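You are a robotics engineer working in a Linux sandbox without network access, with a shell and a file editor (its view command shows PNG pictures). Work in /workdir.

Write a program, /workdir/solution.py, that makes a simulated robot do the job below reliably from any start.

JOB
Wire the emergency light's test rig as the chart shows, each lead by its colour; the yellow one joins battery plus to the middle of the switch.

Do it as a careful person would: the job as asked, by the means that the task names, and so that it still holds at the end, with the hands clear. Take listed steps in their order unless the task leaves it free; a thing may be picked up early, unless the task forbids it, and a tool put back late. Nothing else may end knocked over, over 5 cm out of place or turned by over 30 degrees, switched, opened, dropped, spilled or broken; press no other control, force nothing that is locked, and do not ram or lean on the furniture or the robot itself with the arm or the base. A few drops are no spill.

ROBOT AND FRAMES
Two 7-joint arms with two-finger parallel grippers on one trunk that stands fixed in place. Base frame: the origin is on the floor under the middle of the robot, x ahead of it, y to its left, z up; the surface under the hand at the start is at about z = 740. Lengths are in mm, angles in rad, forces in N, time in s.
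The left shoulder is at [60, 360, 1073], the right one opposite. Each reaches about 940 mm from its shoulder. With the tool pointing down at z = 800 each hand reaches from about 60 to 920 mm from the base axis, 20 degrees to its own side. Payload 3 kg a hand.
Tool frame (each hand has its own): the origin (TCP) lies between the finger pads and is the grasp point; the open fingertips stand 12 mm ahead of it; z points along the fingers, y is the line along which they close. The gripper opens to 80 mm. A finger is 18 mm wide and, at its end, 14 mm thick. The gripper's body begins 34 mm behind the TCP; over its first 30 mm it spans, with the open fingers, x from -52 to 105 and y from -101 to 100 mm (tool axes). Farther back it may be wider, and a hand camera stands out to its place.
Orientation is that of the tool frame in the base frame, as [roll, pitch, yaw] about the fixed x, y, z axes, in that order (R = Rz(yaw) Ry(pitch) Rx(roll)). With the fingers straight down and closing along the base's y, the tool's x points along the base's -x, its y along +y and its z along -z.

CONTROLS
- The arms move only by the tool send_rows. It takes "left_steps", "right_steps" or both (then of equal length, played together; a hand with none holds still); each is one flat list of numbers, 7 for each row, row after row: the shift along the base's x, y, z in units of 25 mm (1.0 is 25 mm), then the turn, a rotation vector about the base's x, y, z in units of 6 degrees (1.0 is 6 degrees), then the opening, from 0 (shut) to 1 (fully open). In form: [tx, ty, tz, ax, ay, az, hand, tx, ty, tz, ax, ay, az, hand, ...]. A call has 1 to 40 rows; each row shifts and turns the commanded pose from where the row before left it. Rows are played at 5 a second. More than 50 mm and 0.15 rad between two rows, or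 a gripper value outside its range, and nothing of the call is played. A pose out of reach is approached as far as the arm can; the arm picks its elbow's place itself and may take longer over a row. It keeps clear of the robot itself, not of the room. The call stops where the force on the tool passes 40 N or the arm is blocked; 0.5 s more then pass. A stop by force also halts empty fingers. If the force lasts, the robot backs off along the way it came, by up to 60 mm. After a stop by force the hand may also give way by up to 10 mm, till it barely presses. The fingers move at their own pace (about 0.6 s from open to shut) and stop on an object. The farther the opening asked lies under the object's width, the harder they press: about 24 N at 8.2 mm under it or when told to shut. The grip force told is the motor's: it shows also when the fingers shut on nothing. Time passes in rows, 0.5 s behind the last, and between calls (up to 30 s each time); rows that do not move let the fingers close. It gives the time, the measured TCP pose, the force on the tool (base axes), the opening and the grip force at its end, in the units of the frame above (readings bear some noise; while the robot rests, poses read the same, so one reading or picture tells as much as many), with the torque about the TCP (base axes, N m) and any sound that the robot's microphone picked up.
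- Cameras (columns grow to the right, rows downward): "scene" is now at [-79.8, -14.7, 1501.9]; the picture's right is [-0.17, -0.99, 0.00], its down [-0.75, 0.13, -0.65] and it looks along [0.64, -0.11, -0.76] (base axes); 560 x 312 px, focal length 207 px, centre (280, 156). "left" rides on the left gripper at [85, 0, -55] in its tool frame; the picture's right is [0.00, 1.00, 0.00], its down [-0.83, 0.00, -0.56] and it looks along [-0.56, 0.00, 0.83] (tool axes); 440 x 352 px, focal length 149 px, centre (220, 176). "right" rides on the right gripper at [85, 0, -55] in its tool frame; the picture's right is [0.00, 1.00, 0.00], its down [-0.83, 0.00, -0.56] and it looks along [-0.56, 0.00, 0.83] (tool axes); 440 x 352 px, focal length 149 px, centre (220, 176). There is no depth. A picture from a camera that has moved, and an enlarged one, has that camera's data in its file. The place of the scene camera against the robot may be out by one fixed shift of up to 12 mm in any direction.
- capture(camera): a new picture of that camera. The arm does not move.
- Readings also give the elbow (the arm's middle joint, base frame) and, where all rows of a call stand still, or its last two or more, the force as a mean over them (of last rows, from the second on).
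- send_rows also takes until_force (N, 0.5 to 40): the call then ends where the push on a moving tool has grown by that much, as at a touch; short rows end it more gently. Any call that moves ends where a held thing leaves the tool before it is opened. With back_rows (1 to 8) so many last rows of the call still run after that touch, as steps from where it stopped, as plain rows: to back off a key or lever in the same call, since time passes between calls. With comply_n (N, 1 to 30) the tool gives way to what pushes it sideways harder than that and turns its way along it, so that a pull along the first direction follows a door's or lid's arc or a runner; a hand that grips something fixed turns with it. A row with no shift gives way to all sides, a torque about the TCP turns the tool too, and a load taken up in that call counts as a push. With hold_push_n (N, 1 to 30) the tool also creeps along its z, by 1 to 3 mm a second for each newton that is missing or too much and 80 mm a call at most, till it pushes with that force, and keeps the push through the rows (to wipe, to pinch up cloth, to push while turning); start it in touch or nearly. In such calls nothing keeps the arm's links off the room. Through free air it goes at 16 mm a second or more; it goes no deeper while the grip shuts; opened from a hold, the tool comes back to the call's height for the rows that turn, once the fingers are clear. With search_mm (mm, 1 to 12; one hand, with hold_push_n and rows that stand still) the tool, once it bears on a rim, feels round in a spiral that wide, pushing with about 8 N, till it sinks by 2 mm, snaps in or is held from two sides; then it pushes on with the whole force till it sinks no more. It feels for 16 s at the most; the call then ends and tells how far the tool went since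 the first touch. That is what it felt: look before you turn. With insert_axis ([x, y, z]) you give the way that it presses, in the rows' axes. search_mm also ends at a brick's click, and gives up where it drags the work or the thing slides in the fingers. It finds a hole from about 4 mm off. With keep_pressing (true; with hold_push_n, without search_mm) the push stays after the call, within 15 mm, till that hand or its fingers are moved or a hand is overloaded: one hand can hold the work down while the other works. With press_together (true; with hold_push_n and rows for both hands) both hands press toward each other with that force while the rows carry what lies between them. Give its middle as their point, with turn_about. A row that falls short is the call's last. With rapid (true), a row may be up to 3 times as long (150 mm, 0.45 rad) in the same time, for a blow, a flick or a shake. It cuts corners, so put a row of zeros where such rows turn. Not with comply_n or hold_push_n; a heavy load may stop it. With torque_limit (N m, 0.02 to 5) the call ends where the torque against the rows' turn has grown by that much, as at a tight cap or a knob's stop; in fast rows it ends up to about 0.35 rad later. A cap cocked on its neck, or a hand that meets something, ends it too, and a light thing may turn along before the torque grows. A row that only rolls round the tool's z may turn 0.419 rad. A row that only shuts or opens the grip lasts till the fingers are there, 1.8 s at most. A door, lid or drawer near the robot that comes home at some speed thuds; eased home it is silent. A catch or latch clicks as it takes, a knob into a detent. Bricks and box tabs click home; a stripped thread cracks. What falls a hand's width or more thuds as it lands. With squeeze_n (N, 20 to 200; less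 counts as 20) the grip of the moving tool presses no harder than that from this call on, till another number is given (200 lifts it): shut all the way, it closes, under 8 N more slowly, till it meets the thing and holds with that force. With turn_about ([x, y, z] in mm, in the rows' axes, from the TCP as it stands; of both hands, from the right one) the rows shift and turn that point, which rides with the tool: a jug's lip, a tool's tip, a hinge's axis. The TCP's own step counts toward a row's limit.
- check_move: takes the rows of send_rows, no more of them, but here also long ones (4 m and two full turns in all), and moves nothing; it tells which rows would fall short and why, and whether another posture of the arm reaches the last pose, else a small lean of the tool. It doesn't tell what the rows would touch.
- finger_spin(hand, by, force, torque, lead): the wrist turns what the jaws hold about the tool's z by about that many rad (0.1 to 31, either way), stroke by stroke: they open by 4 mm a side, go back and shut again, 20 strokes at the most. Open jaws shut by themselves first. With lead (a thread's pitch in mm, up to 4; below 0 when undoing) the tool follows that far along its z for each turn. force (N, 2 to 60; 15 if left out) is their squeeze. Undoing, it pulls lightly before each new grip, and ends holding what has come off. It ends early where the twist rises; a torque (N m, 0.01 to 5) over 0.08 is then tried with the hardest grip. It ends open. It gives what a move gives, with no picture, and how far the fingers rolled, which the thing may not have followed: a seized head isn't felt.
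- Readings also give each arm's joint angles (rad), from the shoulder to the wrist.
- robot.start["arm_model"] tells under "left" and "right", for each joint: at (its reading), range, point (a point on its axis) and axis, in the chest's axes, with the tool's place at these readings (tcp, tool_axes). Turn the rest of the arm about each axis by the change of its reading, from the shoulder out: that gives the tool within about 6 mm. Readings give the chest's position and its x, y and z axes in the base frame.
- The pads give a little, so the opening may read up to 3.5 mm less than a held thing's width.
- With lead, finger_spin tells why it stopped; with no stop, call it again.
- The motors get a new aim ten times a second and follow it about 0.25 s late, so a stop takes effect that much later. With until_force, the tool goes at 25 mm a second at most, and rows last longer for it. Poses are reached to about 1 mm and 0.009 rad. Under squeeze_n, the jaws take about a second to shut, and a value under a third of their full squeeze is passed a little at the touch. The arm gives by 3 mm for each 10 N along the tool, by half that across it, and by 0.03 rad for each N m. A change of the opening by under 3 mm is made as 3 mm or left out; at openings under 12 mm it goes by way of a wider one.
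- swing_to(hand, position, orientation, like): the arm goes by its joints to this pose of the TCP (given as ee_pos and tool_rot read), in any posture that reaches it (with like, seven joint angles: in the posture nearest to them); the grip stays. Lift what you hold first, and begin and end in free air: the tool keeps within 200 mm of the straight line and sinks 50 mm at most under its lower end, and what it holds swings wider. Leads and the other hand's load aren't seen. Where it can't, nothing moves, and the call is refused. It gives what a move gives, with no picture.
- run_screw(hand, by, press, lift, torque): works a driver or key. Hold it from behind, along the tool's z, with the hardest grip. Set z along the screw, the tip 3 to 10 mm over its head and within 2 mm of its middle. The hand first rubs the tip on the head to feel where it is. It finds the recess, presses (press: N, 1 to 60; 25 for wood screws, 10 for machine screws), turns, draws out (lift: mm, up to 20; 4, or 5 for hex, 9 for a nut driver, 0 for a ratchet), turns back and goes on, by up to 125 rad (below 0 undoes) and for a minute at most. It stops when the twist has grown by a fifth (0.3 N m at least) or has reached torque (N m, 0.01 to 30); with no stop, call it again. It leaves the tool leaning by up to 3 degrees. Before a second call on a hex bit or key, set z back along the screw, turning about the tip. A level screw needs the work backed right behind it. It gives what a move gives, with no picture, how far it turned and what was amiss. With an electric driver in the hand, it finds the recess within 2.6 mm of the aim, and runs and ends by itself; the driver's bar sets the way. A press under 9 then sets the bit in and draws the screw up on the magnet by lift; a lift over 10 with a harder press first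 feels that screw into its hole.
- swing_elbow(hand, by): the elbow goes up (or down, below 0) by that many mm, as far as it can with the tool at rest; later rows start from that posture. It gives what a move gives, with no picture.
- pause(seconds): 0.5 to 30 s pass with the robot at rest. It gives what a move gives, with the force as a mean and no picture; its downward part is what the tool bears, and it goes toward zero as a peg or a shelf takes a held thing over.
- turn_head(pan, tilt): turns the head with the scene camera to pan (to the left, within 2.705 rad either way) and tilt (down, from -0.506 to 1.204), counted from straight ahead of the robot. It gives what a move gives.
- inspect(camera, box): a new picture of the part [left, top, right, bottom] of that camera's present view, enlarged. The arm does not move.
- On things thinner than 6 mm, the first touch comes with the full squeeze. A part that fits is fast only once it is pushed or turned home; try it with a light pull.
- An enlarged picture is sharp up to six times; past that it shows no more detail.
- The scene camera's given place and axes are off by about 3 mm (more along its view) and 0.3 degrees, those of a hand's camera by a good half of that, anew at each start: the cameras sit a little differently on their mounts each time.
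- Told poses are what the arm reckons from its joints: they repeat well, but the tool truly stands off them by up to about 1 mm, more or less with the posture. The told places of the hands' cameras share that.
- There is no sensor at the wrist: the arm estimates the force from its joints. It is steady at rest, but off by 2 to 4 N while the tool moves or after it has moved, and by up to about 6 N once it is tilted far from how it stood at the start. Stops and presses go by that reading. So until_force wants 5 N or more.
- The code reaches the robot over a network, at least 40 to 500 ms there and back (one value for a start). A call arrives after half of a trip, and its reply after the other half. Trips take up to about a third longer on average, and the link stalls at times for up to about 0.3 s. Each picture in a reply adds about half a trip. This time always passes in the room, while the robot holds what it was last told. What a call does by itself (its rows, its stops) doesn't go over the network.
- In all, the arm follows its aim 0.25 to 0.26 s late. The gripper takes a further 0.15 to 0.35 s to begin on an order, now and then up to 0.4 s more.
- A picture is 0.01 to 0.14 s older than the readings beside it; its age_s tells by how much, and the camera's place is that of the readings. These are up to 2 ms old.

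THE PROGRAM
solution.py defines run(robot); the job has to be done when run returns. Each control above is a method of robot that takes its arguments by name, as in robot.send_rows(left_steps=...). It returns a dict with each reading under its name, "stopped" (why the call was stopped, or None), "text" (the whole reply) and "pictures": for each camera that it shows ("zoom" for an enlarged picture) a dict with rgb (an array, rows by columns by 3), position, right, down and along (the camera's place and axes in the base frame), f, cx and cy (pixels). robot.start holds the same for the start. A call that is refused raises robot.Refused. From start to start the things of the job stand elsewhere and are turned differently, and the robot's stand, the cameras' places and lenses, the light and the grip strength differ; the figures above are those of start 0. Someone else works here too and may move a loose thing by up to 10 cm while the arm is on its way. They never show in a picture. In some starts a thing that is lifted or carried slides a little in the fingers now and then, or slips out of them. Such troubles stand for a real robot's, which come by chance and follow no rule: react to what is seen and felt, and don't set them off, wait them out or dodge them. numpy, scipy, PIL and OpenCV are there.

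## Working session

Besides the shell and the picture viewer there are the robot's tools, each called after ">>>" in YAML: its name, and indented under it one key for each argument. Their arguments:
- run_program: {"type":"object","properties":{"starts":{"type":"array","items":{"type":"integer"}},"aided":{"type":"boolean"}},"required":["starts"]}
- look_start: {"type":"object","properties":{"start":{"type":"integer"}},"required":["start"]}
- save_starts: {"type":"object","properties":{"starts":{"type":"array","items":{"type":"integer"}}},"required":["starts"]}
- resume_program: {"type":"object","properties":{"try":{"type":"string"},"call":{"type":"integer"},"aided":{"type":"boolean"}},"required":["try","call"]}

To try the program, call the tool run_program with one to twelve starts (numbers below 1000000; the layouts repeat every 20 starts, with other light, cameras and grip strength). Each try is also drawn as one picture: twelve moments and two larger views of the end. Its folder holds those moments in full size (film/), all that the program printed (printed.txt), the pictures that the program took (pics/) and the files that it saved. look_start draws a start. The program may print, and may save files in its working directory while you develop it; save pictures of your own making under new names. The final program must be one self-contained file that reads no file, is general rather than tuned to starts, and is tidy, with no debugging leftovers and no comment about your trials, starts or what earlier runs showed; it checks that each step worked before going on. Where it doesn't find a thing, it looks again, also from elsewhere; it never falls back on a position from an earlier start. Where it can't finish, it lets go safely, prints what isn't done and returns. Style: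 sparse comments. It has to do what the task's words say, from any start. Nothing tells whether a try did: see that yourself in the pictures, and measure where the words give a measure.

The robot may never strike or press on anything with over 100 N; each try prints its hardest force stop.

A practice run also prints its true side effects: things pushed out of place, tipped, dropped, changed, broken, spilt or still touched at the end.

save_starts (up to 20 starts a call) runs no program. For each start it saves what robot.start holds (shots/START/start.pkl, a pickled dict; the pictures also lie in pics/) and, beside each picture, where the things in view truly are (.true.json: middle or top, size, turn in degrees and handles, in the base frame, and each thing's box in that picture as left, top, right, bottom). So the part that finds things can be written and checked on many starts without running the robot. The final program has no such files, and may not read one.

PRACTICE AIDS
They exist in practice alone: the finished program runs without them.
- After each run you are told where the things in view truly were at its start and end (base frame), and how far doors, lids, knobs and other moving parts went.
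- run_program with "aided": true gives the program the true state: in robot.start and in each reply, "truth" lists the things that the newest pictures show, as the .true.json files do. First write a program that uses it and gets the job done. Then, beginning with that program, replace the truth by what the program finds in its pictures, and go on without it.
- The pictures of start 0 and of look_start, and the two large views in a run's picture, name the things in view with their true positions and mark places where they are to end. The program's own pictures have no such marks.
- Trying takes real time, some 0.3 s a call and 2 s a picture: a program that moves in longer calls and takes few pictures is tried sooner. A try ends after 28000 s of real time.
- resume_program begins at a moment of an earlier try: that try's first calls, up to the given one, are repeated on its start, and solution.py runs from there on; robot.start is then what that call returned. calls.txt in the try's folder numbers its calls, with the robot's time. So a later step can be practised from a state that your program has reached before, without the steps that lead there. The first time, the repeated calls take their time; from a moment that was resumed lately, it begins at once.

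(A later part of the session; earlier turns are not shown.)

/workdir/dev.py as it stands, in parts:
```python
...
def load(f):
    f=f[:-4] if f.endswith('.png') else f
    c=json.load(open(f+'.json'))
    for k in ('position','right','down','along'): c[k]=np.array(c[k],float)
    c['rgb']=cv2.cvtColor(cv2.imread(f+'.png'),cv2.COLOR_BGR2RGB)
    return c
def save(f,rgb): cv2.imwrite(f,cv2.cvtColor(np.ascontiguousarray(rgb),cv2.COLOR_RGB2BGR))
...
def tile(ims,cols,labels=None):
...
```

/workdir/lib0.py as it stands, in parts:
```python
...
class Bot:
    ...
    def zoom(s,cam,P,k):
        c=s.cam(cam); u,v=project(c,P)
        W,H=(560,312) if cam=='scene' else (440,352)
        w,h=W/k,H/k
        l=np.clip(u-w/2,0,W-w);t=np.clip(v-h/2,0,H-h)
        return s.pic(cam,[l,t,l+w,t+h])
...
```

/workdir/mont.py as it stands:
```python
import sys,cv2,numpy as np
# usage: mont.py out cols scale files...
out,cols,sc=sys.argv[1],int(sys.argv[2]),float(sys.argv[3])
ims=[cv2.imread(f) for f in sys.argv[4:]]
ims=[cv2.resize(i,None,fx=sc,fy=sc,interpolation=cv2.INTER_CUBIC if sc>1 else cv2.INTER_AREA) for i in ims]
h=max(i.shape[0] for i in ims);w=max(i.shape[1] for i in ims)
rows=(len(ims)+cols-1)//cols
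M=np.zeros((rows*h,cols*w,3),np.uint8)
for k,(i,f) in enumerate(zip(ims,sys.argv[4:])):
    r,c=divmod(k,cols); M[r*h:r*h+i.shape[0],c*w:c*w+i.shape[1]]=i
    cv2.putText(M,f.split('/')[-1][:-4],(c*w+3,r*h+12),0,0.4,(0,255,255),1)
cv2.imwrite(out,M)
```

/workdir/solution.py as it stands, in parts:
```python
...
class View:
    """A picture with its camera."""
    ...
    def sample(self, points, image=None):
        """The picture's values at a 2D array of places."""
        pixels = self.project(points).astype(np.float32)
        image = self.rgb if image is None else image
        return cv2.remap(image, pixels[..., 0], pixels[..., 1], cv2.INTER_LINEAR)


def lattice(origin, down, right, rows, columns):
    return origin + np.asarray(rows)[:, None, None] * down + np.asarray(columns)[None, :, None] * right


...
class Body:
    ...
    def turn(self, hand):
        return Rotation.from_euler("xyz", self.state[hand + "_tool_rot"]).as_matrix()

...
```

>>> run_program:
  starts: [11,12,13,14,15,16,17,18,19,20]

```text
start 11: the program ran to its end; ended at 11 s after 22 calls; force stops 0; side effects: none; picture: runs/008_start11/film.png
truly, at the start (base frame, mm): white patch lead middle [391.0, 299.0, 742.0]; white plug middle [497.0, 321.0, 746.0], turned -87.0 degrees; white plug middle [496.0, 273.0, 746.0], turned -94.0 degrees; red patch lead middle [406.0, 239.0, 743.0]; red plug middle [480.0, 233.0, 746.0], turned -111.0 degrees; red plug middle [462.0, 190.0, 746.0], turned -114.0 degrees; black patch lead middle [426.0, 142.0, 743.0]; black plug middle [505.0, 141.0, 746.0], turned -109.0 degrees; black plug middle [490.0, 95.0, 746.0], turned -109.0 degrees; blue patch lead middle [437.0, 39.0, 743.0]; blue plug middle [511.0, 47.0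, 746.0], turned -102.0 degrees; blue plug middle [501.0, 0.0, 746.0], turned -102.0 degrees; purple patch lead middle [472.0, -134.0, 743.0]; purple plug middle [528.0, -139.0, 746.0], turned -92.0 degrees; purple plug middle [527.0, -187.0, 746.0], turned -92.0 degrees; black patch lead middle [359.0, -134.0, 743.0]
truly, at the end (base frame, mm): white patch lead middle [391.0, 299.0, 742.0]; white plug middle [497.0, 321.0, 746.0], turned -87.0 degrees; white plug middle [496.0, 273.0, 746.0], turned -94.0 degrees; red patch lead middle [406.0, 239.0, 743.0]; red plug middle [480.0, 233.0, 746.0], turned -111.0 degrees; red plug middle [462.0, 190.0, 746.0], turned -114.0 degrees; black patch lead middle [426.0, 142.0, 743.0]; black plug middle [505.0, 141.0, 746.0], turned -109.0 degrees; black plug middle [490.0, 95.0, 746.0], turned -109.0 degrees; blue patch lead middle [437.0, 39.0, 743.0]; blue plug middle [511.0, 47.0, 746.0], turned -102.0 degrees; blue plug middle [501.0, 0.0, 746.0], turned -102.0 degrees; purple patch lead middle [472.0, -134.0, 743.0]; purple plug middle [528.0, -139.0, 746.0], turned -92.0 degrees; purple plug middle [527.0, -187.0, 746.0], turned -92.0 degrees; black patch lead middle [359.0, -134.0, 743.0]
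[588.3  19.6 778.5][588.4  21.7 779.2]

start 12: the program crashed; ended at 11 s after 14 calls; force stops 0; side effects: none; picture: runs/008_start12/film.png
truly, at the start (base frame, mm): white patch lead middle [390.0, 233.0, 742.0]; white plug middle [473.0, 304.0, 746.0], turned -63.0 degrees; white plug middle [495.0, 261.0, 746.0], turned -63.0 degrees; red patch lead middle [515.0, 122.0, 743.0]; red plug middle [574.0, 166.0, 746.0], turned -70.0 degrees; red plug middle [590.0, 121.0, 746.0], turned -70.0 degrees; black patch lead middle [457.0, 21.0, 745.0]; black plug middle [507.0, 83.0, 746.0], turned -55.0 degrees; black plug middle [534.0, 43.0, 746.0], turned -55.0 degrees; blue patch lead middle [455.0, -33.0, 744.0]; blue plug middle [524.0, -8.0, 747.0], turned -90.0 degrees; blue plug middle [527.0, -55.0, 746.0], turned -88.0 degrees; purple patch lead middle [393.0, -110.0, 743.0]; purple plug middle [465.0, -87.0, 746.0], turned -91.0 degrees; purple plug middle [464.0, -135.0, 746.0], turned -91.0 degrees; black patch lead middle [508.0, -213.0, 743.0]
truly, at the end (base frame, mm): white patch lead middle [390.0, 233.0, 742.0]; white plug middle [473.0, 304.0, 746.0], turned -63.0 degrees; white plug middle [495.0, 261.0, 746.0], turned -63.0 degrees; red patch lead middle [515.0, 122.0, 743.0]; red plug middle [574.0, 166.0, 746.0], turned -70.0 degrees; red plug middle [590.0, 121.0, 746.0], turned -70.0 degrees; black patch lead middle [457.0, 21.0, 745.0]; black plug middle [507.0, 83.0, 746.0], turned -55.0 degrees; black plug middle [534.0, 43.0, 746.0], turned -55.0 degrees; blue patch lead middle [455.0, -33.0, 744.0]; blue plug middle [524.0, -8.0, 747.0], turned -90.0 degrees; blue plug middle [527.0, -55.0, 746.0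], turned -88.0 degrees; purple patch lead middle [393.0, -110.0, 743.0]; purple plug middle [465.0, -87.0, 746.0], turned -91.0 degrees; purple plug middle [464.0, -135.0, 746.0], turned -91.0 degrees; black patch lead middle [508.0, -213.0, 743.0]
Traceback (most recent call last):
  File "solution.py", line 284, in run
    print(fit_rig(vs,rig,25).middle.round(1),end=''); b.look(h)
          ^^^^^^^^^^^^^^^^^^^^^^^^^
AttributeError: 'NoneType' object has no attribute 'middle'

start 13: the program ran to its end; ended at 19 s after 22 calls; force stops 0; side effects: none; picture: runs/008_start13/film.png
truly, at the start (base frame, mm): white patch lead middle [347.0, 492.0, 742.0]; white plug middle [450.0, 456.0, 746.0], turned -122.0 degrees; white plug middle [424.0, 415.0, 746.0], turned -122.0 degrees; red patch lead middle [350.0, 327.0, 743.0]; red plug middle [421.0, 350.0, 746.0], turned -91.0 degrees; red plug middle [420.0, 302.0, 746.0], turned -91.0 degrees; black patch lead middle [405.0, 220.0, 743.0]; black plug middle [484.0, 234.0, 746.0], turned -98.0 degrees; black plug middle [477.0, 186.0, 746.0], turned -98.0 degrees; blue patch lead middle [314.0, 165.0, 743.0]; blue plug middle [385.0, 142.0, 746.0], turned -127.0 degrees; blue plug middle [356.0, 104.0, 746.0], turned -127.0 degrees; purple patch lead middle [403.0, 85.0, 743.0]; purple plug middle [475.0, 114.0, 746.0], turned -94.0 degrees; purple plug middle [471.0, 66.0, 746.0], turned -94.0 degrees; black patch lead middle [418.0, -94.0, 743.0]
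truly, at the end (base frame, mm): white patch lead middle [347.0, 492.0, 742.0]; white plug middle [450.0, 456.0, 746.0], turned -122.0 degrees; white plug middle [424.0, 415.0, 746.0], turned -122.0 degrees; red patch lead middle [350.0, 327.0, 743.0]; red plug middle [421.0, 350.0, 746.0], turned -91.0 degrees; red plug middle [420.0, 302.0, 746.0], turned -91.0 degrees; black patch lead middle [405.0, 220.0, 743.0]; black plug middle [484.0, 234.0, 746.0], turned -98.0 degrees; black plug middle [477.0, 186.0, 746.0], turned -98.0 degrees; blue patch lead middle [314.0, 165.0, 743.0]; blue plug middle [385.0, 142.0, 746.0], turned -127.0 degrees; blue plug middle [356.0, 104.0, 746.0], turned -127.0 degrees; purple patch lead middle [403.0, 85.0, 743.0]; purple plug middle [475.0, 114.0, 746.0], turned -94.0 degrees; purple plug middle [471.0, 66.0, 746.0], turned -94.0 degrees; black patch lead middle [418.0, -94.0, 743.0]
[538.3 118.6 774.1][538.5 120.2 778.1]

start 14: the program ran to its end; ended at 10 s after 22 calls; force stops 0; side effects: none; picture: runs/008_start14/film.png
truly, at the start (base frame, mm): white patch lead middle [529.0, 286.0, 742.0]; white plug middle [633.0, 315.0, 746.0], turned -77.0 degrees; white plug middle [636.0, 270.0, 746.0], turned -89.0 degrees; red patch lead middle [543.0, 211.0, 743.0]; red plug middle [616.0, 228.0, 746.0], turned -93.0 degrees; red plug middle [610.0, 181.0, 746.0], turned -96.0 degrees; black patch lead middle [557.0, 95.0, 743.0]; black plug middle [624.0, 138.0, 746.0], turned -75.0 degrees; black plug middle [637.0, 92.0, 746.0], turned -75.0 degrees; blue patch lead middle [447.0, -4.0, 743.0]; blue plug middle [520.0, 13.0, 746.0], turned -95.0 degrees; blue plug middle [515.0,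 -35.0, 746.0], turned -95.0 degrees; purple patch lead middle [549.0, -44.0, 743.0]; purple plug middle [605.0, 10.0, 746.0], turned -82.0 degrees; purple plug middle [611.0, -37.0, 746.0], turned -82.0 degrees; black patch lead middle [456.0, -239.0, 743.0]
truly, at the end (base frame, mm): white patch lead middle [529.0, 286.0, 742.0]; white plug middle [633.0, 315.0, 746.0], turned -77.0 degrees; white plug middle [636.0, 270.0, 746.0], turned -89.0 degrees; red patch lead middle [543.0, 211.0, 743.0]; red plug middle [616.0, 228.0, 746.0], turned -93.0 degrees; red plug middle [610.0, 181.0, 746.0], turned -96.0 degrees; black patch lead middle [557.0, 95.0, 743.0]; black plug middle [624.0, 138.0, 746.0], turned -75.0 degrees; black plug middle [637.0, 92.0, 746.0], turned -75.0 degrees; blue patch lead middle [447.0, -4.0, 743.0]; blue plug middle [520.0, 13.0, 746.0], turned -95.0 degrees; blue plug middle [515.0, -35.0, 746.0], turned -95.0 degrees; purple patch lead middle [549.0, -44.0, 743.0]; purple plug middle [605.0, 10.0, 746.0], turned -82.0 degrees; purple plug middle [611.0, -37.0, 746.0], turned -82.0 degrees; black patch lead middle [456.0, -239.0, 743.0]
[686.7 -26.1 776.3][688.4 -31.3 775. ]

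start 15: the program ran to its end; ended at 14 s after 22 calls; force stops 0; side effects: none; picture: runs/008_start15/film.png
truly, at the start (base frame, mm): white patch lead middle [390.0, 433.0, 742.0]; white plug middle [499.0, 432.0, 746.0], turned -104.0 degrees; white plug middle [488.0, 385.0, 746.0], turned -104.0 degrees; red patch lead middle [264.0, 220.0, 743.0]; red plug middle [318.0, 271.0, 746.0], turned -65.0 degrees; red plug middle [338.0, 228.0, 746.0], turned -65.0 degrees; black patch lead middle [408.0, 90.0, 743.0]; black plug middle [469.0, 142.0, 746.0], turned -67.0 degrees; black plug middle [487.0, 97.0, 746.0], turned -67.0 degrees; blue patch lead middle [348.0, 60.0, 744.0]; blue plug middle [419.0, 85.0, 746.0], turned -89.0 degrees; blue plug middle [419.0, 34.0, 746.0], turned -92.0 degrees; purple patch lead middle [277.0, -28.0, 743.0]; purple plug middle [341.0, 11.0, 746.0], turned -78.0 degrees; purple plug middle [352.0, -36.0, 746.0], turned -78.0 degrees; black patch lead middle [353.0, -145.0, 743.0]
truly, at the end (base frame, mm): white patch lead middle [390.0, 433.0, 742.0]; white plug middle [499.0, 432.0, 746.0], turned -104.0 degrees; white plug middle [488.0, 385.0, 746.0], turned -104.0 degrees; red patch lead middle [264.0, 220.0, 743.0]; red plug middle [318.0, 271.0, 746.0], turned -65.0 degrees; red plug middle [338.0, 228.0, 746.0], turned -65.0 degrees; black patch lead middle [408.0, 90.0, 743.0]; black plug middle [469.0, 142.0, 746.0], turned -67.0 degrees; black plug middle [487.0, 97.0, 746.0], turned -67.0 degrees; blue patch lead middle [348.0, 60.0, 744.0]; blue plug middle [419.0, 85.0, 746.0], turned -89.0 degrees; blue plug middle [419.0, 34.0, 746.0], turned -92.0 degrees; purple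 patch lead middle [277.0, -28.0, 743.0]; purple plug middle [341.0, 11.0, 746.0], turned -78.0 degrees; purple plug middle [352.0, -36.0, 746.0], turned -78.0 degrees; black patch lead middle [353.0, -145.0, 743.0]
[537.   72.6 778.5][536.   70.8 776.4]

start 16: the program ran to its end; ended at 22 s after 22 calls; force stops 0; side effects: none; picture: runs/008_start16/film.png
truly, at the start (base frame, mm): white patch lead middle [402.0, 398.0, 742.0]; white plug middle [484.0, 470.0, 746.0], turned -61.0 degrees; white plug middle [507.0, 428.0, 746.0], turned -61.0 degrees; red patch lead middle [531.0, 391.0, 743.0]; red plug middle [586.0, 442.0, 746.0], turned -65.0 degrees; red plug middle [606.0, 399.0, 746.0], turned -65.0 degrees; black patch lead middle [478.0, 336.0, 743.0]; black plug middle [558.0, 330.0, 746.0], turned -112.0 degrees; black plug middle [540.0, 285.0, 746.0], turned -112.0 degrees; blue patch lead middle [500.0, 157.0, 743.0]; blue plug middle [575.0, 150.0, 746.0], turned -114.0 degrees; blue plug middle [555.0, 106.0, 746.0], turned -113.0 degrees; purple patch lead middle [419.0, 23.0, 743.0]; purple plug middle [480.0, 66.0, 746.0], turned -74.0 degrees; purple plug middle [494.0, 20.0, 746.0], turned -74.0 degrees; black patch lead middle [511.0, -95.0, 743.0]
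truly, at the end (base frame, mm): white patch lead middle [402.0, 398.0, 742.0]; white plug middle [484.0, 470.0, 746.0], turned -61.0 degrees; white plug middle [507.0, 428.0, 746.0], turned -61.0 degrees; red patch lead middle [531.0, 391.0, 743.0]; red plug middle [586.0, 442.0, 746.0], turned -65.0 degrees; red plug middle [606.0, 399.0, 746.0], turned -65.0 degrees; black patch lead middle [478.0, 336.0, 743.0]; black plug middle [558.0, 330.0, 746.0], turned -112.0 degrees; black plug middle [540.0, 285.0, 746.0], turned -112.0 degrees; blue patch lead middle [500.0, 157.0, 743.0]; blue plug middle [575.0, 150.0, 746.0], turned -114.0 degrees; blue plug middle [555.0, 106.0, 746.0], turned -113.0 degrees; purple patch lead middle [419.0, 23.0, 743.0]; purple plug middle [480.0, 66.0, 746.0], turned -74.0 degrees; purple plug middle [494.0, 20.0, 746.0], turned -74.0 degrees; black patch lead middle [511.0, -95.0, 743.0]
[639.1 117.7 778.5][639.2 120.3 777.4]

start 17: the program ran to its end; ended at 16 s after 22 calls; force stops 0; side effects: none; picture: runs/008_start17/film.png
truly, at the start (base frame, mm): white patch lead middle [553.0, 389.0, 742.0]; white plug middle [656.0, 424.0, 746.0], turned -83.0 degrees; white plug middle [661.0, 377.0, 746.0], turned -83.0 degrees; red patch lead middle [520.0, 327.0, 743.0]; red plug middle [594.0, 333.0, 746.0], turned -105.0 degrees; red plug middle [582.0, 286.0, 746.0], turned -105.0 degrees; black patch lead middle [605.0, 175.0, 743.0]; black plug middle [661.0, 232.0, 746.0], turned -62.0 degrees; black plug middle [683.0, 190.0, 746.0], turned -62.0 degrees; blue patch lead middle [602.0, 73.0, 743.0]; blue plug middle [660.0, 120.0, 746.0], turned -71.0 degrees; blue plug middle [676.0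, 74.0, 746.0], turned -71.0 degrees; purple patch lead middle [617.0, -31.0, 743.0]; purple plug middle [687.0, -5.0, 746.0], turned -89.0 degrees; purple plug middle [688.0, -53.0, 746.0], turned -89.0 degrees; black patch lead middle [531.0, -111.0, 743.0]
truly, at the end (base frame, mm): white patch lead middle [553.0, 389.0, 742.0]; white plug middle [656.0, 424.0, 746.0], turned -83.0 degrees; white plug middle [661.0, 377.0, 746.0], turned -83.0 degrees; red patch lead middle [520.0, 327.0, 743.0]; red plug middle [594.0, 333.0, 746.0], turned -105.0 degrees; red plug middle [582.0, 286.0, 746.0], turned -105.0 degrees; black patch lead middle [605.0, 175.0, 743.0]; black plug middle [661.0, 232.0, 746.0], turned -62.0 degrees; black plug middle [683.0, 190.0, 746.0], turned -62.0 degrees; blue patch lead middle [602.0, 73.0, 743.0]; blue plug middle [660.0, 120.0, 746.0], turned -71.0 degrees; blue plug middle [676.0, 74.0, 746.0], turned -71.0 degrees; purple patch lead middle [617.0, -31.0, 743.0]; purple plug middle [687.0, -5.0, 746.0], turned -89.0 degrees; purple plug middle [688.0, -53.0, 746.0], turned -89.0 degrees; black patch lead middle [531.0, -111.0, 743.0]
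[739.5  70.1 775.4][737.9  69.9 777. ]

start 18: the program ran to its end; ended at 17 s after 22 calls; force stops 0; side effects: none; picture: runs/008_start18/film.png
truly, at the start (base frame, mm): white patch lead middle [376.0, 294.0, 742.0]; white plug middle [469.0, 349.0, 746.0], turned -72.0 degrees; white plug middle [484.0, 304.0, 746.0], turned -72.0 degrees; red patch lead middle [396.0, 265.0, 745.0]; red plug middle [470.0, 258.0, 746.0], turned -113.0 degrees; red plug middle [451.0, 215.0, 746.0], turned -113.0 degrees; black patch lead middle [446.0, 174.0, 743.0]; black plug middle [526.0, 181.0, 746.0], turned -103.0 degrees; black plug middle [515.0, 134.0, 746.0], turned -102.0 degrees; blue patch lead middle [390.0, 64.0, 743.0]; blue plug middle [465.0, 58.0, 746.0], turned -113.0 degrees; blue plug middle [446.0, 14.0, 746.0], turned -113.0 degrees; purple patch lead middle [393.0, -65.0, 743.0]; purple plug middle [465.0, -44.0, 746.0], turned -92.0 degrees; purple plug middle [462.0, -92.0, 746.0], turned -92.0 degrees; black patch lead middle [441.0, -217.0, 743.0]
truly, at the end (base frame, mm): white patch lead middle [376.0, 294.0, 742.0]; white plug middle [469.0, 349.0, 746.0], turned -72.0 degrees; white plug middle [484.0, 304.0, 746.0], turned -72.0 degrees; red patch lead middle [396.0, 265.0, 745.0]; red plug middle [470.0, 258.0, 746.0], turned -113.0 degrees; red plug middle [451.0, 215.0, 746.0], turned -113.0 degrees; black patch lead middle [446.0, 174.0, 743.0]; black plug middle [526.0, 181.0, 746.0], turned -103.0 degrees; black plug middle [515.0, 134.0, 746.0], turned -102.0 degrees; blue patch lead middle [390.0, 64.0, 743.0]; blue plug middle [465.0, 58.0, 746.0], turned -113.0 degrees; blue plug middle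 [446.0, 14.0, 746.0], turned -113.0 degrees; purple patch lead middle [393.0, -65.0, 743.0]; purple plug middle [465.0, -44.0, 746.0], turned -92.0 degrees; purple plug middle [462.0, -92.0, 746.0], turned -92.0 degrees; black patch lead middle [441.0, -217.0, 743.0]
[587.7  20.1 774.2][589.9  18.  776.7]

start 19: the program ran to its end; ended at 12 s after 22 calls; force stops 0; side effects: none; picture: runs/008_start19/film.png
truly, at the start (base frame, mm): white patch lead middle [339.0, 276.0, 742.0]; white plug middle [427.0, 340.0, 746.0], turned -67.0 degrees; white plug middle [446.0, 296.0, 746.0], turned -67.0 degrees; red patch lead middle [320.0, 203.0, 743.0]; red plug middle [392.0, 223.0, 746.0], turned -93.0 degrees; red plug middle [390.0, 175.0, 746.0], turned -93.0 degrees; black patch lead middle [419.0, 144.0, 743.0]; black plug middle [502.0, 140.0, 746.0], turned -118.0 degrees; black plug middle [479.0, 98.0, 746.0], turned -118.0 degrees; blue patch lead middle [391.0, 41.0, 743.0]; blue plug middle [465.0, 31.0, 746.0], turned -116.0 degrees; blue plug middle [443.0, -12.0, 746.0], turned -116.0 degrees; purple patch lead middle [400.0, -126.0, 743.0]; purple plug middle [442.0, -64.0, 746.0], turned -53.0 degrees; purple plug middle [471.0, -102.0, 746.0], turned -53.0 degrees; black patch lead middle [365.0, -184.0, 743.0]
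truly, at the end (base frame, mm): white patch lead middle [339.0, 276.0, 742.0]; white plug middle [427.0, 340.0, 746.0], turned -67.0 degrees; white plug middle [446.0, 296.0, 746.0], turned -67.0 degrees; red patch lead middle [320.0, 203.0, 743.0]; red plug middle [392.0, 223.0, 746.0], turned -93.0 degrees; red plug middle [390.0, 175.0, 746.0], turned -93.0 degrees; black patch lead middle [419.0, 144.0, 743.0]; black plug middle [502.0, 140.0, 746.0], turned -118.0 degrees; black plug middle [479.0, 98.0, 746.0], turned -118.0 degrees; blue patch lead middle [391.0, 41.0, 743.0]; blue plug middle [465.0, 31.0, 746.0], turned -116.0 degrees; blue plug middle [443.0, -12.0, 746.0], turned -116.0 degrees; purple patch lead middle [400.0, -126.0, 743.0]; purple plug middle [442.0, -64.0, 746.0], turned -53.0 degrees; purple plug middle [471.0, -102.0, 746.0], turned -53.0 degrees; black patch lead middle [365.0, -184.0, 743.0]
[589.6  21.9 776. ][585.9  23.9 777.5]

start 20: the program ran to its end; ended at 10 s after 22 calls; force stops 0; side effects: none; picture: runs/008_start20/film.png
truly, at the start (base frame, mm): white patch lead middle [591.0, 301.0, 742.0]; white plug middle [699.0, 288.0, 746.0], turned -110.0 degrees; white plug middle [683.0, 242.0, 746.0], turned -110.0 degrees; red patch lead middle [514.0, 124.0, 743.0]; red plug middle [569.0, 175.0, 746.0], turned -65.0 degrees; red plug middle [589.0, 132.0, 746.0], turned -65.0 degrees; black patch lead middle [578.0, 101.0, 743.0]; black plug middle [659.0, 118.0, 746.0], turned -111.0 degrees; black plug middle [642.0, 73.0, 746.0], turned -111.0 degrees; blue patch lead middle [519.0, -36.0, 743.0]; blue plug middle [580.0, 6.0, 746.0], turned -74.0 degrees; blue plug middle [593.0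, -40.0, 746.0], turned -74.0 degrees; purple patch lead middle [550.0, -127.0, 743.0]; purple plug middle [623.0, -111.0, 746.0], turned -96.0 degrees; purple plug middle [618.0, -159.0, 746.0], turned -96.0 degrees; black patch lead middle [531.0, -303.0, 743.0]
truly, at the end (base frame, mm): white patch lead middle [591.0, 301.0, 742.0]; white plug middle [699.0, 288.0, 746.0], turned -110.0 degrees; white plug middle [683.0, 242.0, 746.0], turned -110.0 degrees; red patch lead middle [514.0, 124.0, 743.0]; red plug middle [569.0, 175.0, 746.0], turned -65.0 degrees; red plug middle [589.0, 132.0, 746.0], turned -65.0 degrees; black patch lead middle [578.0, 101.0, 743.0]; black plug middle [659.0, 118.0, 746.0], turned -111.0 degrees; black plug middle [642.0, 73.0, 746.0], turned -111.0 degrees; blue patch lead middle [519.0, -36.0, 743.0]; blue plug middle [580.0, 6.0, 746.0], turned -74.0 degrees; blue plug middle [593.0, -40.0, 746.0], turned -74.0 degrees; purple patch lead middle [550.0, -127.0, 743.0]; purple plug middle [623.0, -111.0, 746.0], turned -96.0 degrees; purple plug middle [618.0, -159.0, 746.0], turned -96.0 degrees; black patch lead middle [531.0, -303.0, 743.0]
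[740.4 -28.7 777.6][738.8 -31.  778.3]
```

```bash
cd /workdir; ls runs/008_start11/pics/*.png | xargs -n1 basename | tr '\n' ' '; cat > t5.py <<'EOF'
from dev import *
ims=[]
for i in range(1,21):
    d=glob.glob(f'runs/00[78]_start{i}')[0]
    f=sorted(glob.glob(d+'/pics/*zoom.png'))[1]
    ims.append(load(f)['rgb'][20:250,110:450])
save('pics/m.png',tile(ims,5))
EOF
python3 t5.py
```

```text
000_left.png 000_right.png 000_scene.png 002_scene.png 003_zoom.png 004_zoom.png 005_zoom.png 006_zoom.png 007_zoom.png 009_left.png 010_zoom.png 011_right.png 012_zoom.png 015_zoom.png 016_left.png 017_zoom.png 018_right.png 020_zoom.png 021_zoom.png 022_zoom.png 023_zoom.png 
```

View /workdir/pics/m.png

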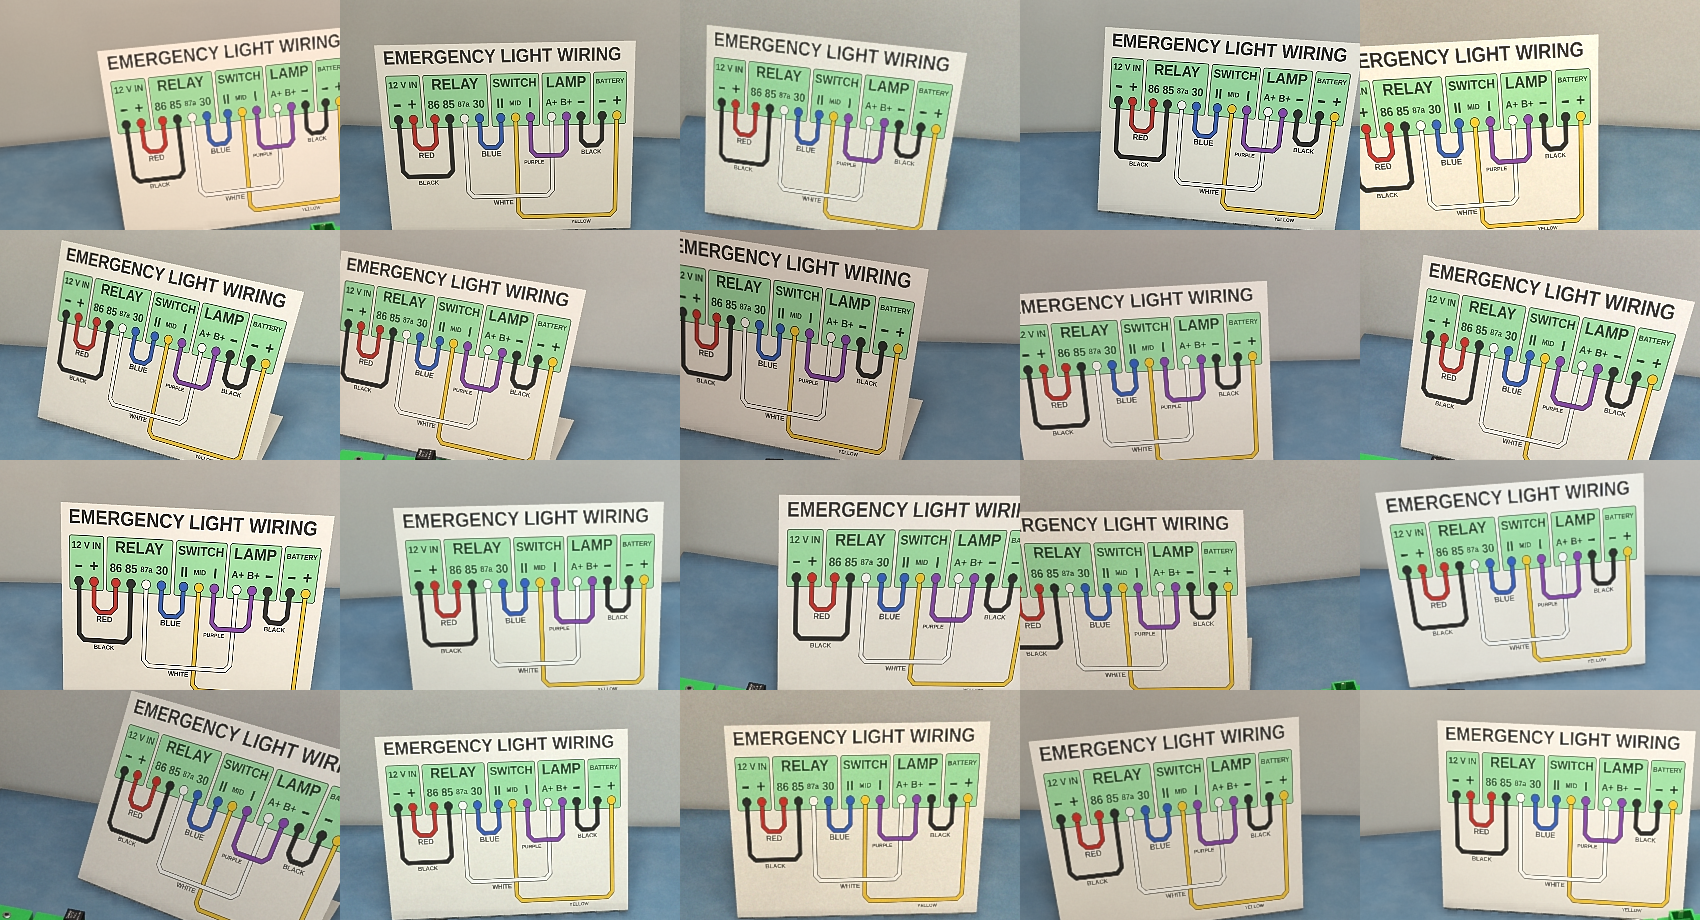

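```bash
cd /workdir; python3 mont.py pics/m.png 6 0.7 runs/008_start12/pics/015_zoom.png runs/008_start12/pics/010_zoom.png  $(for s in 11 13 14 15 18; do ls runs/008_start$s/pics/*.png | tail -4; done) runs/008_start1[13]/pics/006_zoom.png
```

```text
[ WARN:0@0.017] global loadsave.cpp:275 findDecoder imread_('runs/008_start12/pics/010_zoom.png'): can't open/read file: check file path/integrity
Traceback (most recent call last):
  File "/workdir/mont.py", line 5, in <module>
    ims=[cv2.resize(i,None,fx=sc,fy=sc,interpolation=cv2.INTER_CUBIC if sc>1 else cv2.INTER_AREA) for i in ims]
         ~~~~~~~~~~^^^^^^^^^^^^^^^^^^^^^^^^^^^^^^^^^^^^^^^^^^^^^^^^^^^^^^^^^^^^^^^^^^^^^^^^^^^^^^
cv2.error: OpenCV(4.12.0) /io/opencv/modules/imgproc/src/resize.cpp:4208: error: (-215:Assertion failed) !ssize.empty() in function 'resize'
```

View /workdir/pics/m.png

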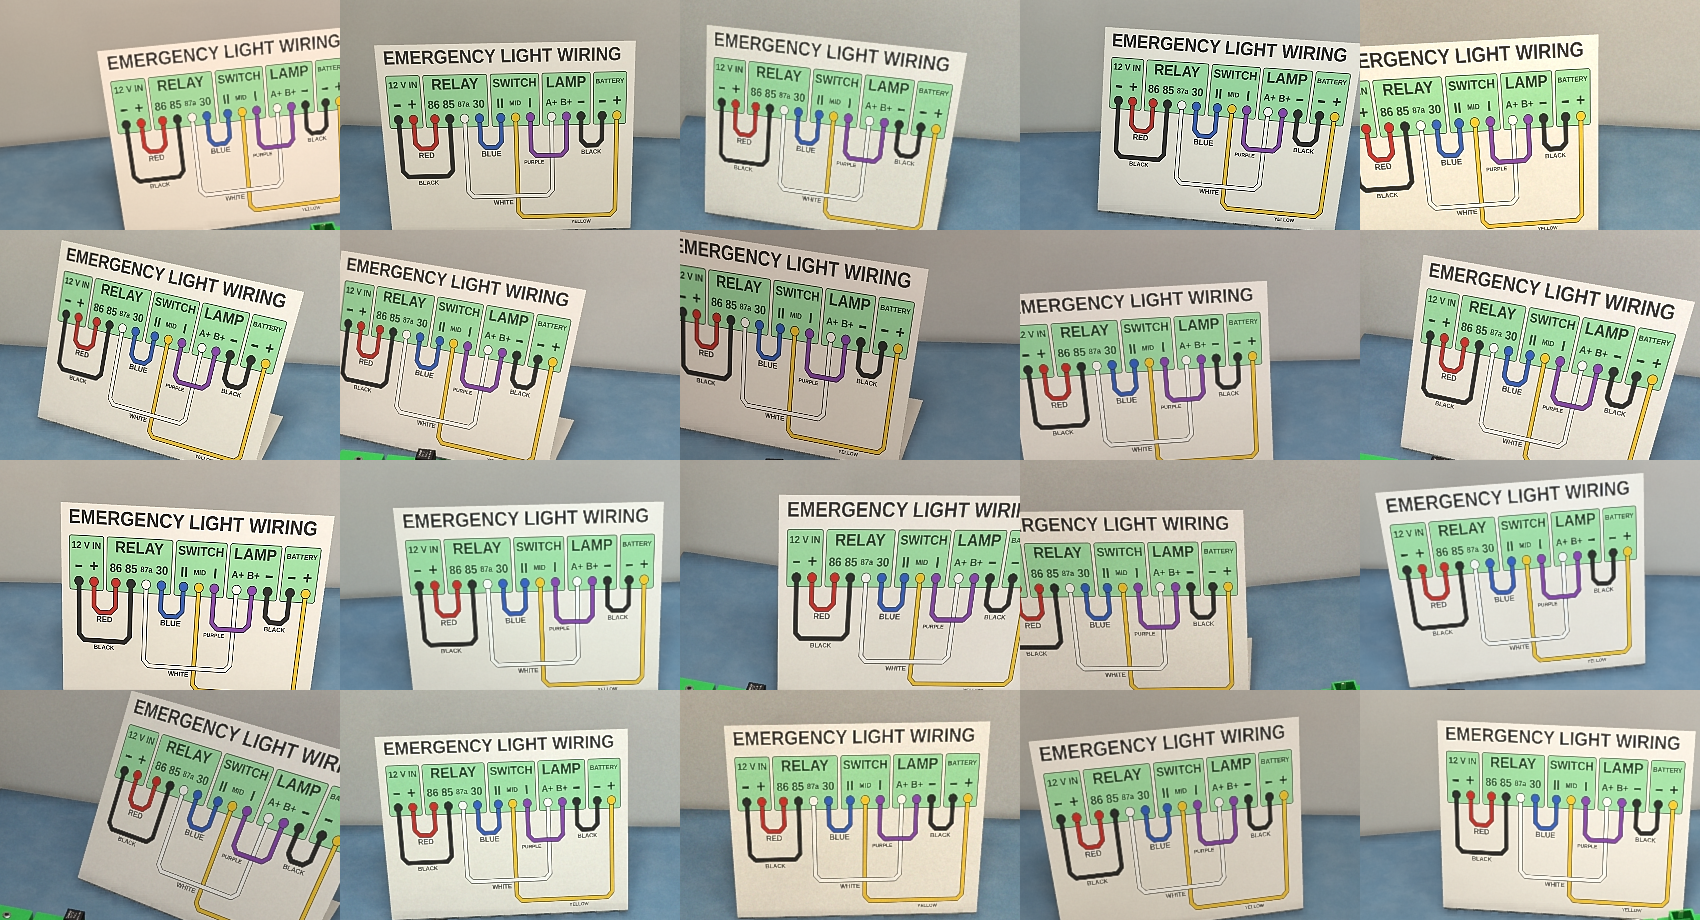

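```bash
cd /workdir; python3 mont.py pics/m.png 6 0.65 $(ls runs/008_start12/pics/*.png | tail -2)  $(for s in 11 13 14 15 18; do ls runs/008_start$s/pics/*.png | tail -4; done) runs/008_start1[13]/pics/006_zoom.png
```

```text
(no output)
```

View /workdir/pics/m.png

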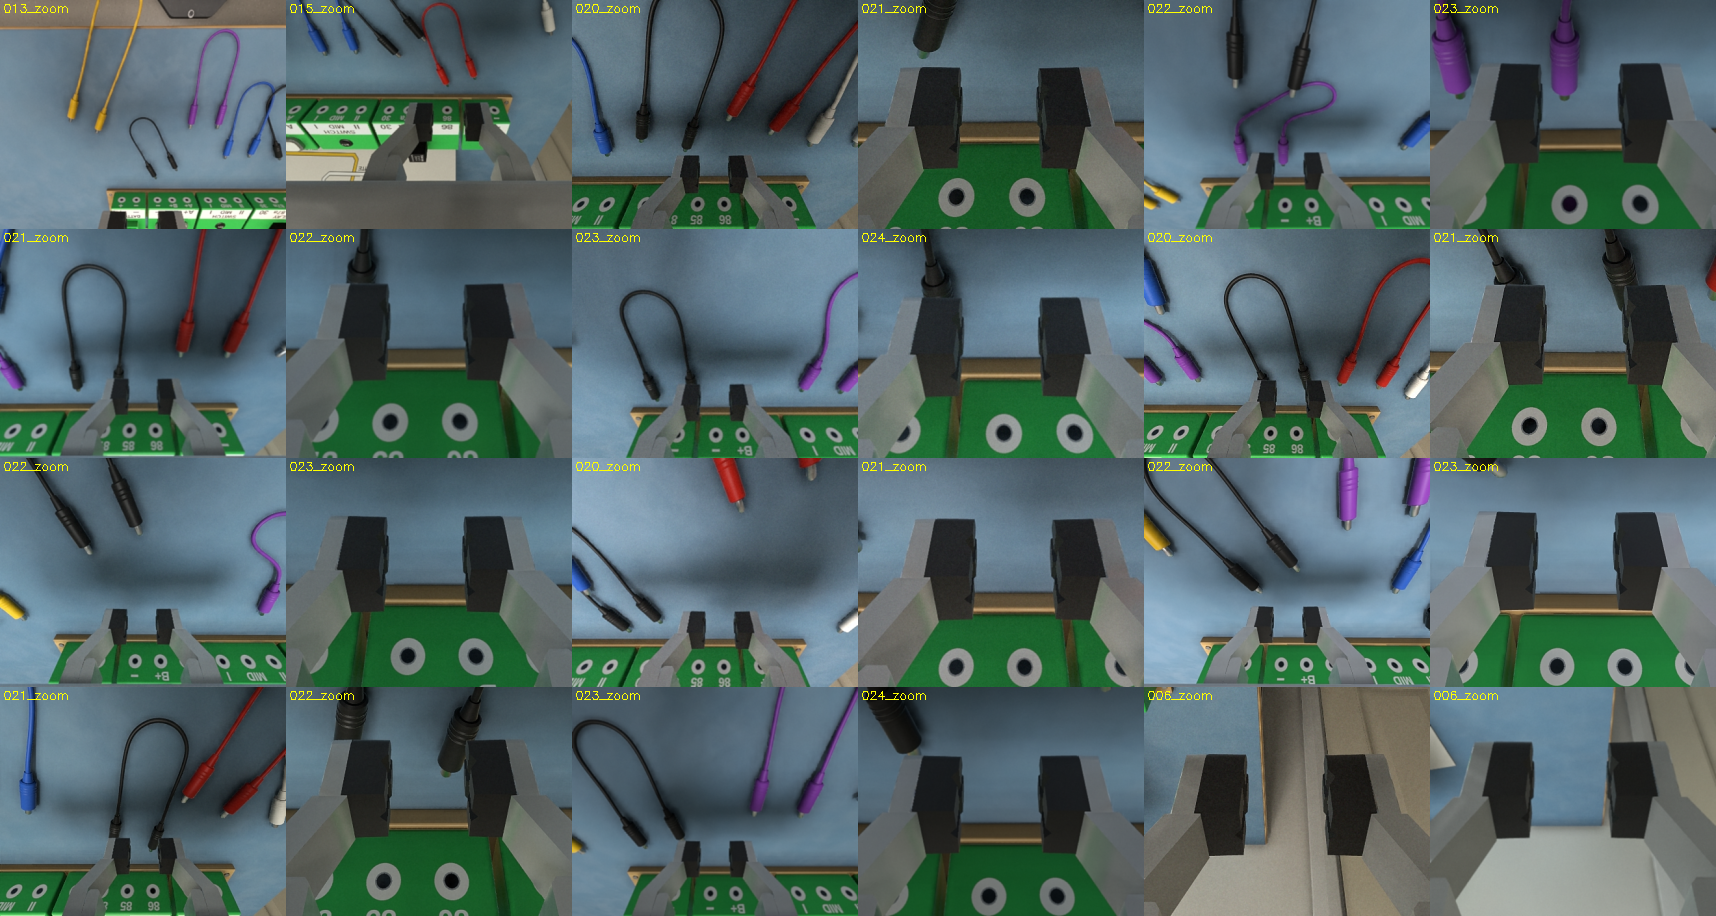

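```bash
cd /workdir; cat > t6.py <<'EOF'
from dev import *
import solution as S
from scipy import ndimage
out=[];ims=[]
for i in range(1,11):
    d=f'runs/007_start{i}'
    Z=sorted(glob.glob(d+'/pics/*zoom.png'))
    pr=open(d+'/printed.txt').read().split('\n')
    for k,h in enumerate(('left','right')):
        c=load(Z[3+k]); v=S.View(c)
        # tool frame from the camera
        R=np.array([[0,1,0],[-.826,0,-.564],[-.564,0,.826]]); turn=v.axes.T@R; tcp=v.eye-turn@[85,0,-55]
        res=[]
        for s in (-1,1):
            right=s*v.axes[0]
            g=S.lattice(tcp+right*45,v.axes[1],right,np.arange(-20,20,.2),np.arange(-17,17,.2))
            im=cv2.GaussianBlur(v.sample(g).astype(np.float32).mean(2),(0,0),1)
            dark=np.median(im[80:120,65:105]); 
            thr=dark+0.5*(np.percentile(im,45)-dark)
            l,n=ndimage.label(ndimage.binary_opening(im<thr,iterations=5)); m=ndimage.binary_fill_holes(l==np.bincount(l[80:120,65:105].ravel())[1:].argmax()+1)
            r,cc=ndimage.center_of_mass(m); res.append((r*.2-20,cc*.2-17,m.sum()*.04))
            o=v.sample(g).copy(); o[m^ndimage.binary_erosion(m)]=[255,0,0]; ims.append(o)
        rig=eval(pr[2+k].split('array(')[1].split(')')[0]); 
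        out.append([*np.ravel(res),*rig])
out=np.array(out); np.set_printoptions(suppress=True,precision=2,linewidth=150)
dv=(out[:,0]+out[:,3])/2; du=(out[:,4]-out[:,1])/2; sc=(out[:,4]+out[:,1])/2
print(dv.mean(),du.mean(),sc.mean(),dv.std(),du.std(),sc.std())
al=(sc-sc.mean())/45*93.4; dn=-(dv-dv.mean())+al*23.5/93.4*1.0; rt=-du
e=np.outer(al,[.564,0,-.826])+np.outer(dn,[.826,0,.564])+np.outer(rt,[0,1,0])
err=out[:,6:9]-np.c_[np.round((out[:,6]-39)/50)*50+39,np.round((out[:,7]-20)/50)*50+20,776+0*dv]
print(np.c_[out[:,[2,5]],err,err+e]); print(err.std(0),(err+e).std(0),(err+e).mean(0))
save('pics/m.png',tile(ims,10))
EOF
python3 t6.py
```

```text
-1.9312603382661298 0.1843418208809867 -0.822167449302663 1.0942539174293866 0.9944967660024973 0.7074306523279668
[[315.76 309.56   0.2   -1.3   -2.8   -0.96  -1.14  -1.13]
 [315.64 313.48   1.58   0.1    0.02   0.33  -0.36   1.03]
 [352.28 328.96   1.52  -0.05  -0.49   2.48  -1.17   0.36]
 [336.84 349.84  -1.09   2.89   2.59   0.14   1.08   1.46]
 [290.76 301.2    4.1   -0.07  -2.52   1.91  -0.5   -0.42]
 [334.8  339.32  -1.63   0.64   1.94  -0.13   0.37   1.25]
 [376.2  345.56  -2.53   1.79  -1.66   0.27   1.86  -1.99]
 [322.36 317.12  -1.46  -0.04  -1.24  -0.74   0.27   0.05]
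 [336.4  320.    -1.57  -1.93  -0.96  -1.41   0.16  -0.81]
 [314.72 332.96   0.12   2.73   0.34  -0.49   0.47   0.71]
 [331.96 336.12  -1.03   1.77   0.4    1.     1.42   0.45]
 [326.4  328.6    0.38   0.31   1.41  -0.49   0.07   1.36]
 [306.04 313.36   0.46   0.22  -1.49  -1.28   0.    -0.14]
 [310.4  300.52   1.63  -1.53   0.24   0.54  -0.16   1.74]
 [320.88 318.84  -0.45  -2.34  -0.6    0.4   -1.32  -0.25]
 [343.72 339.84   0.3   -1.08   1.61   0.74  -0.91  -0.29]
 [320.4  334.72  -0.51   0.68   1.13  -1.57  -0.04  -0.79]
 [347.88 349.36  -1.59  -0.18   2.19  -0.64   0.3    0.61]
 [324.92 328.44  -0.53   0.21   0.18  -1.34   0.14  -0.73]
 [336.36 347.88   0.6    1.65   3.84  -0.24   0.22   1.63]]
[1.49 1.4  1.7 ] [1.06 0.8  1.  ] [-0.08  0.04  0.21]
```

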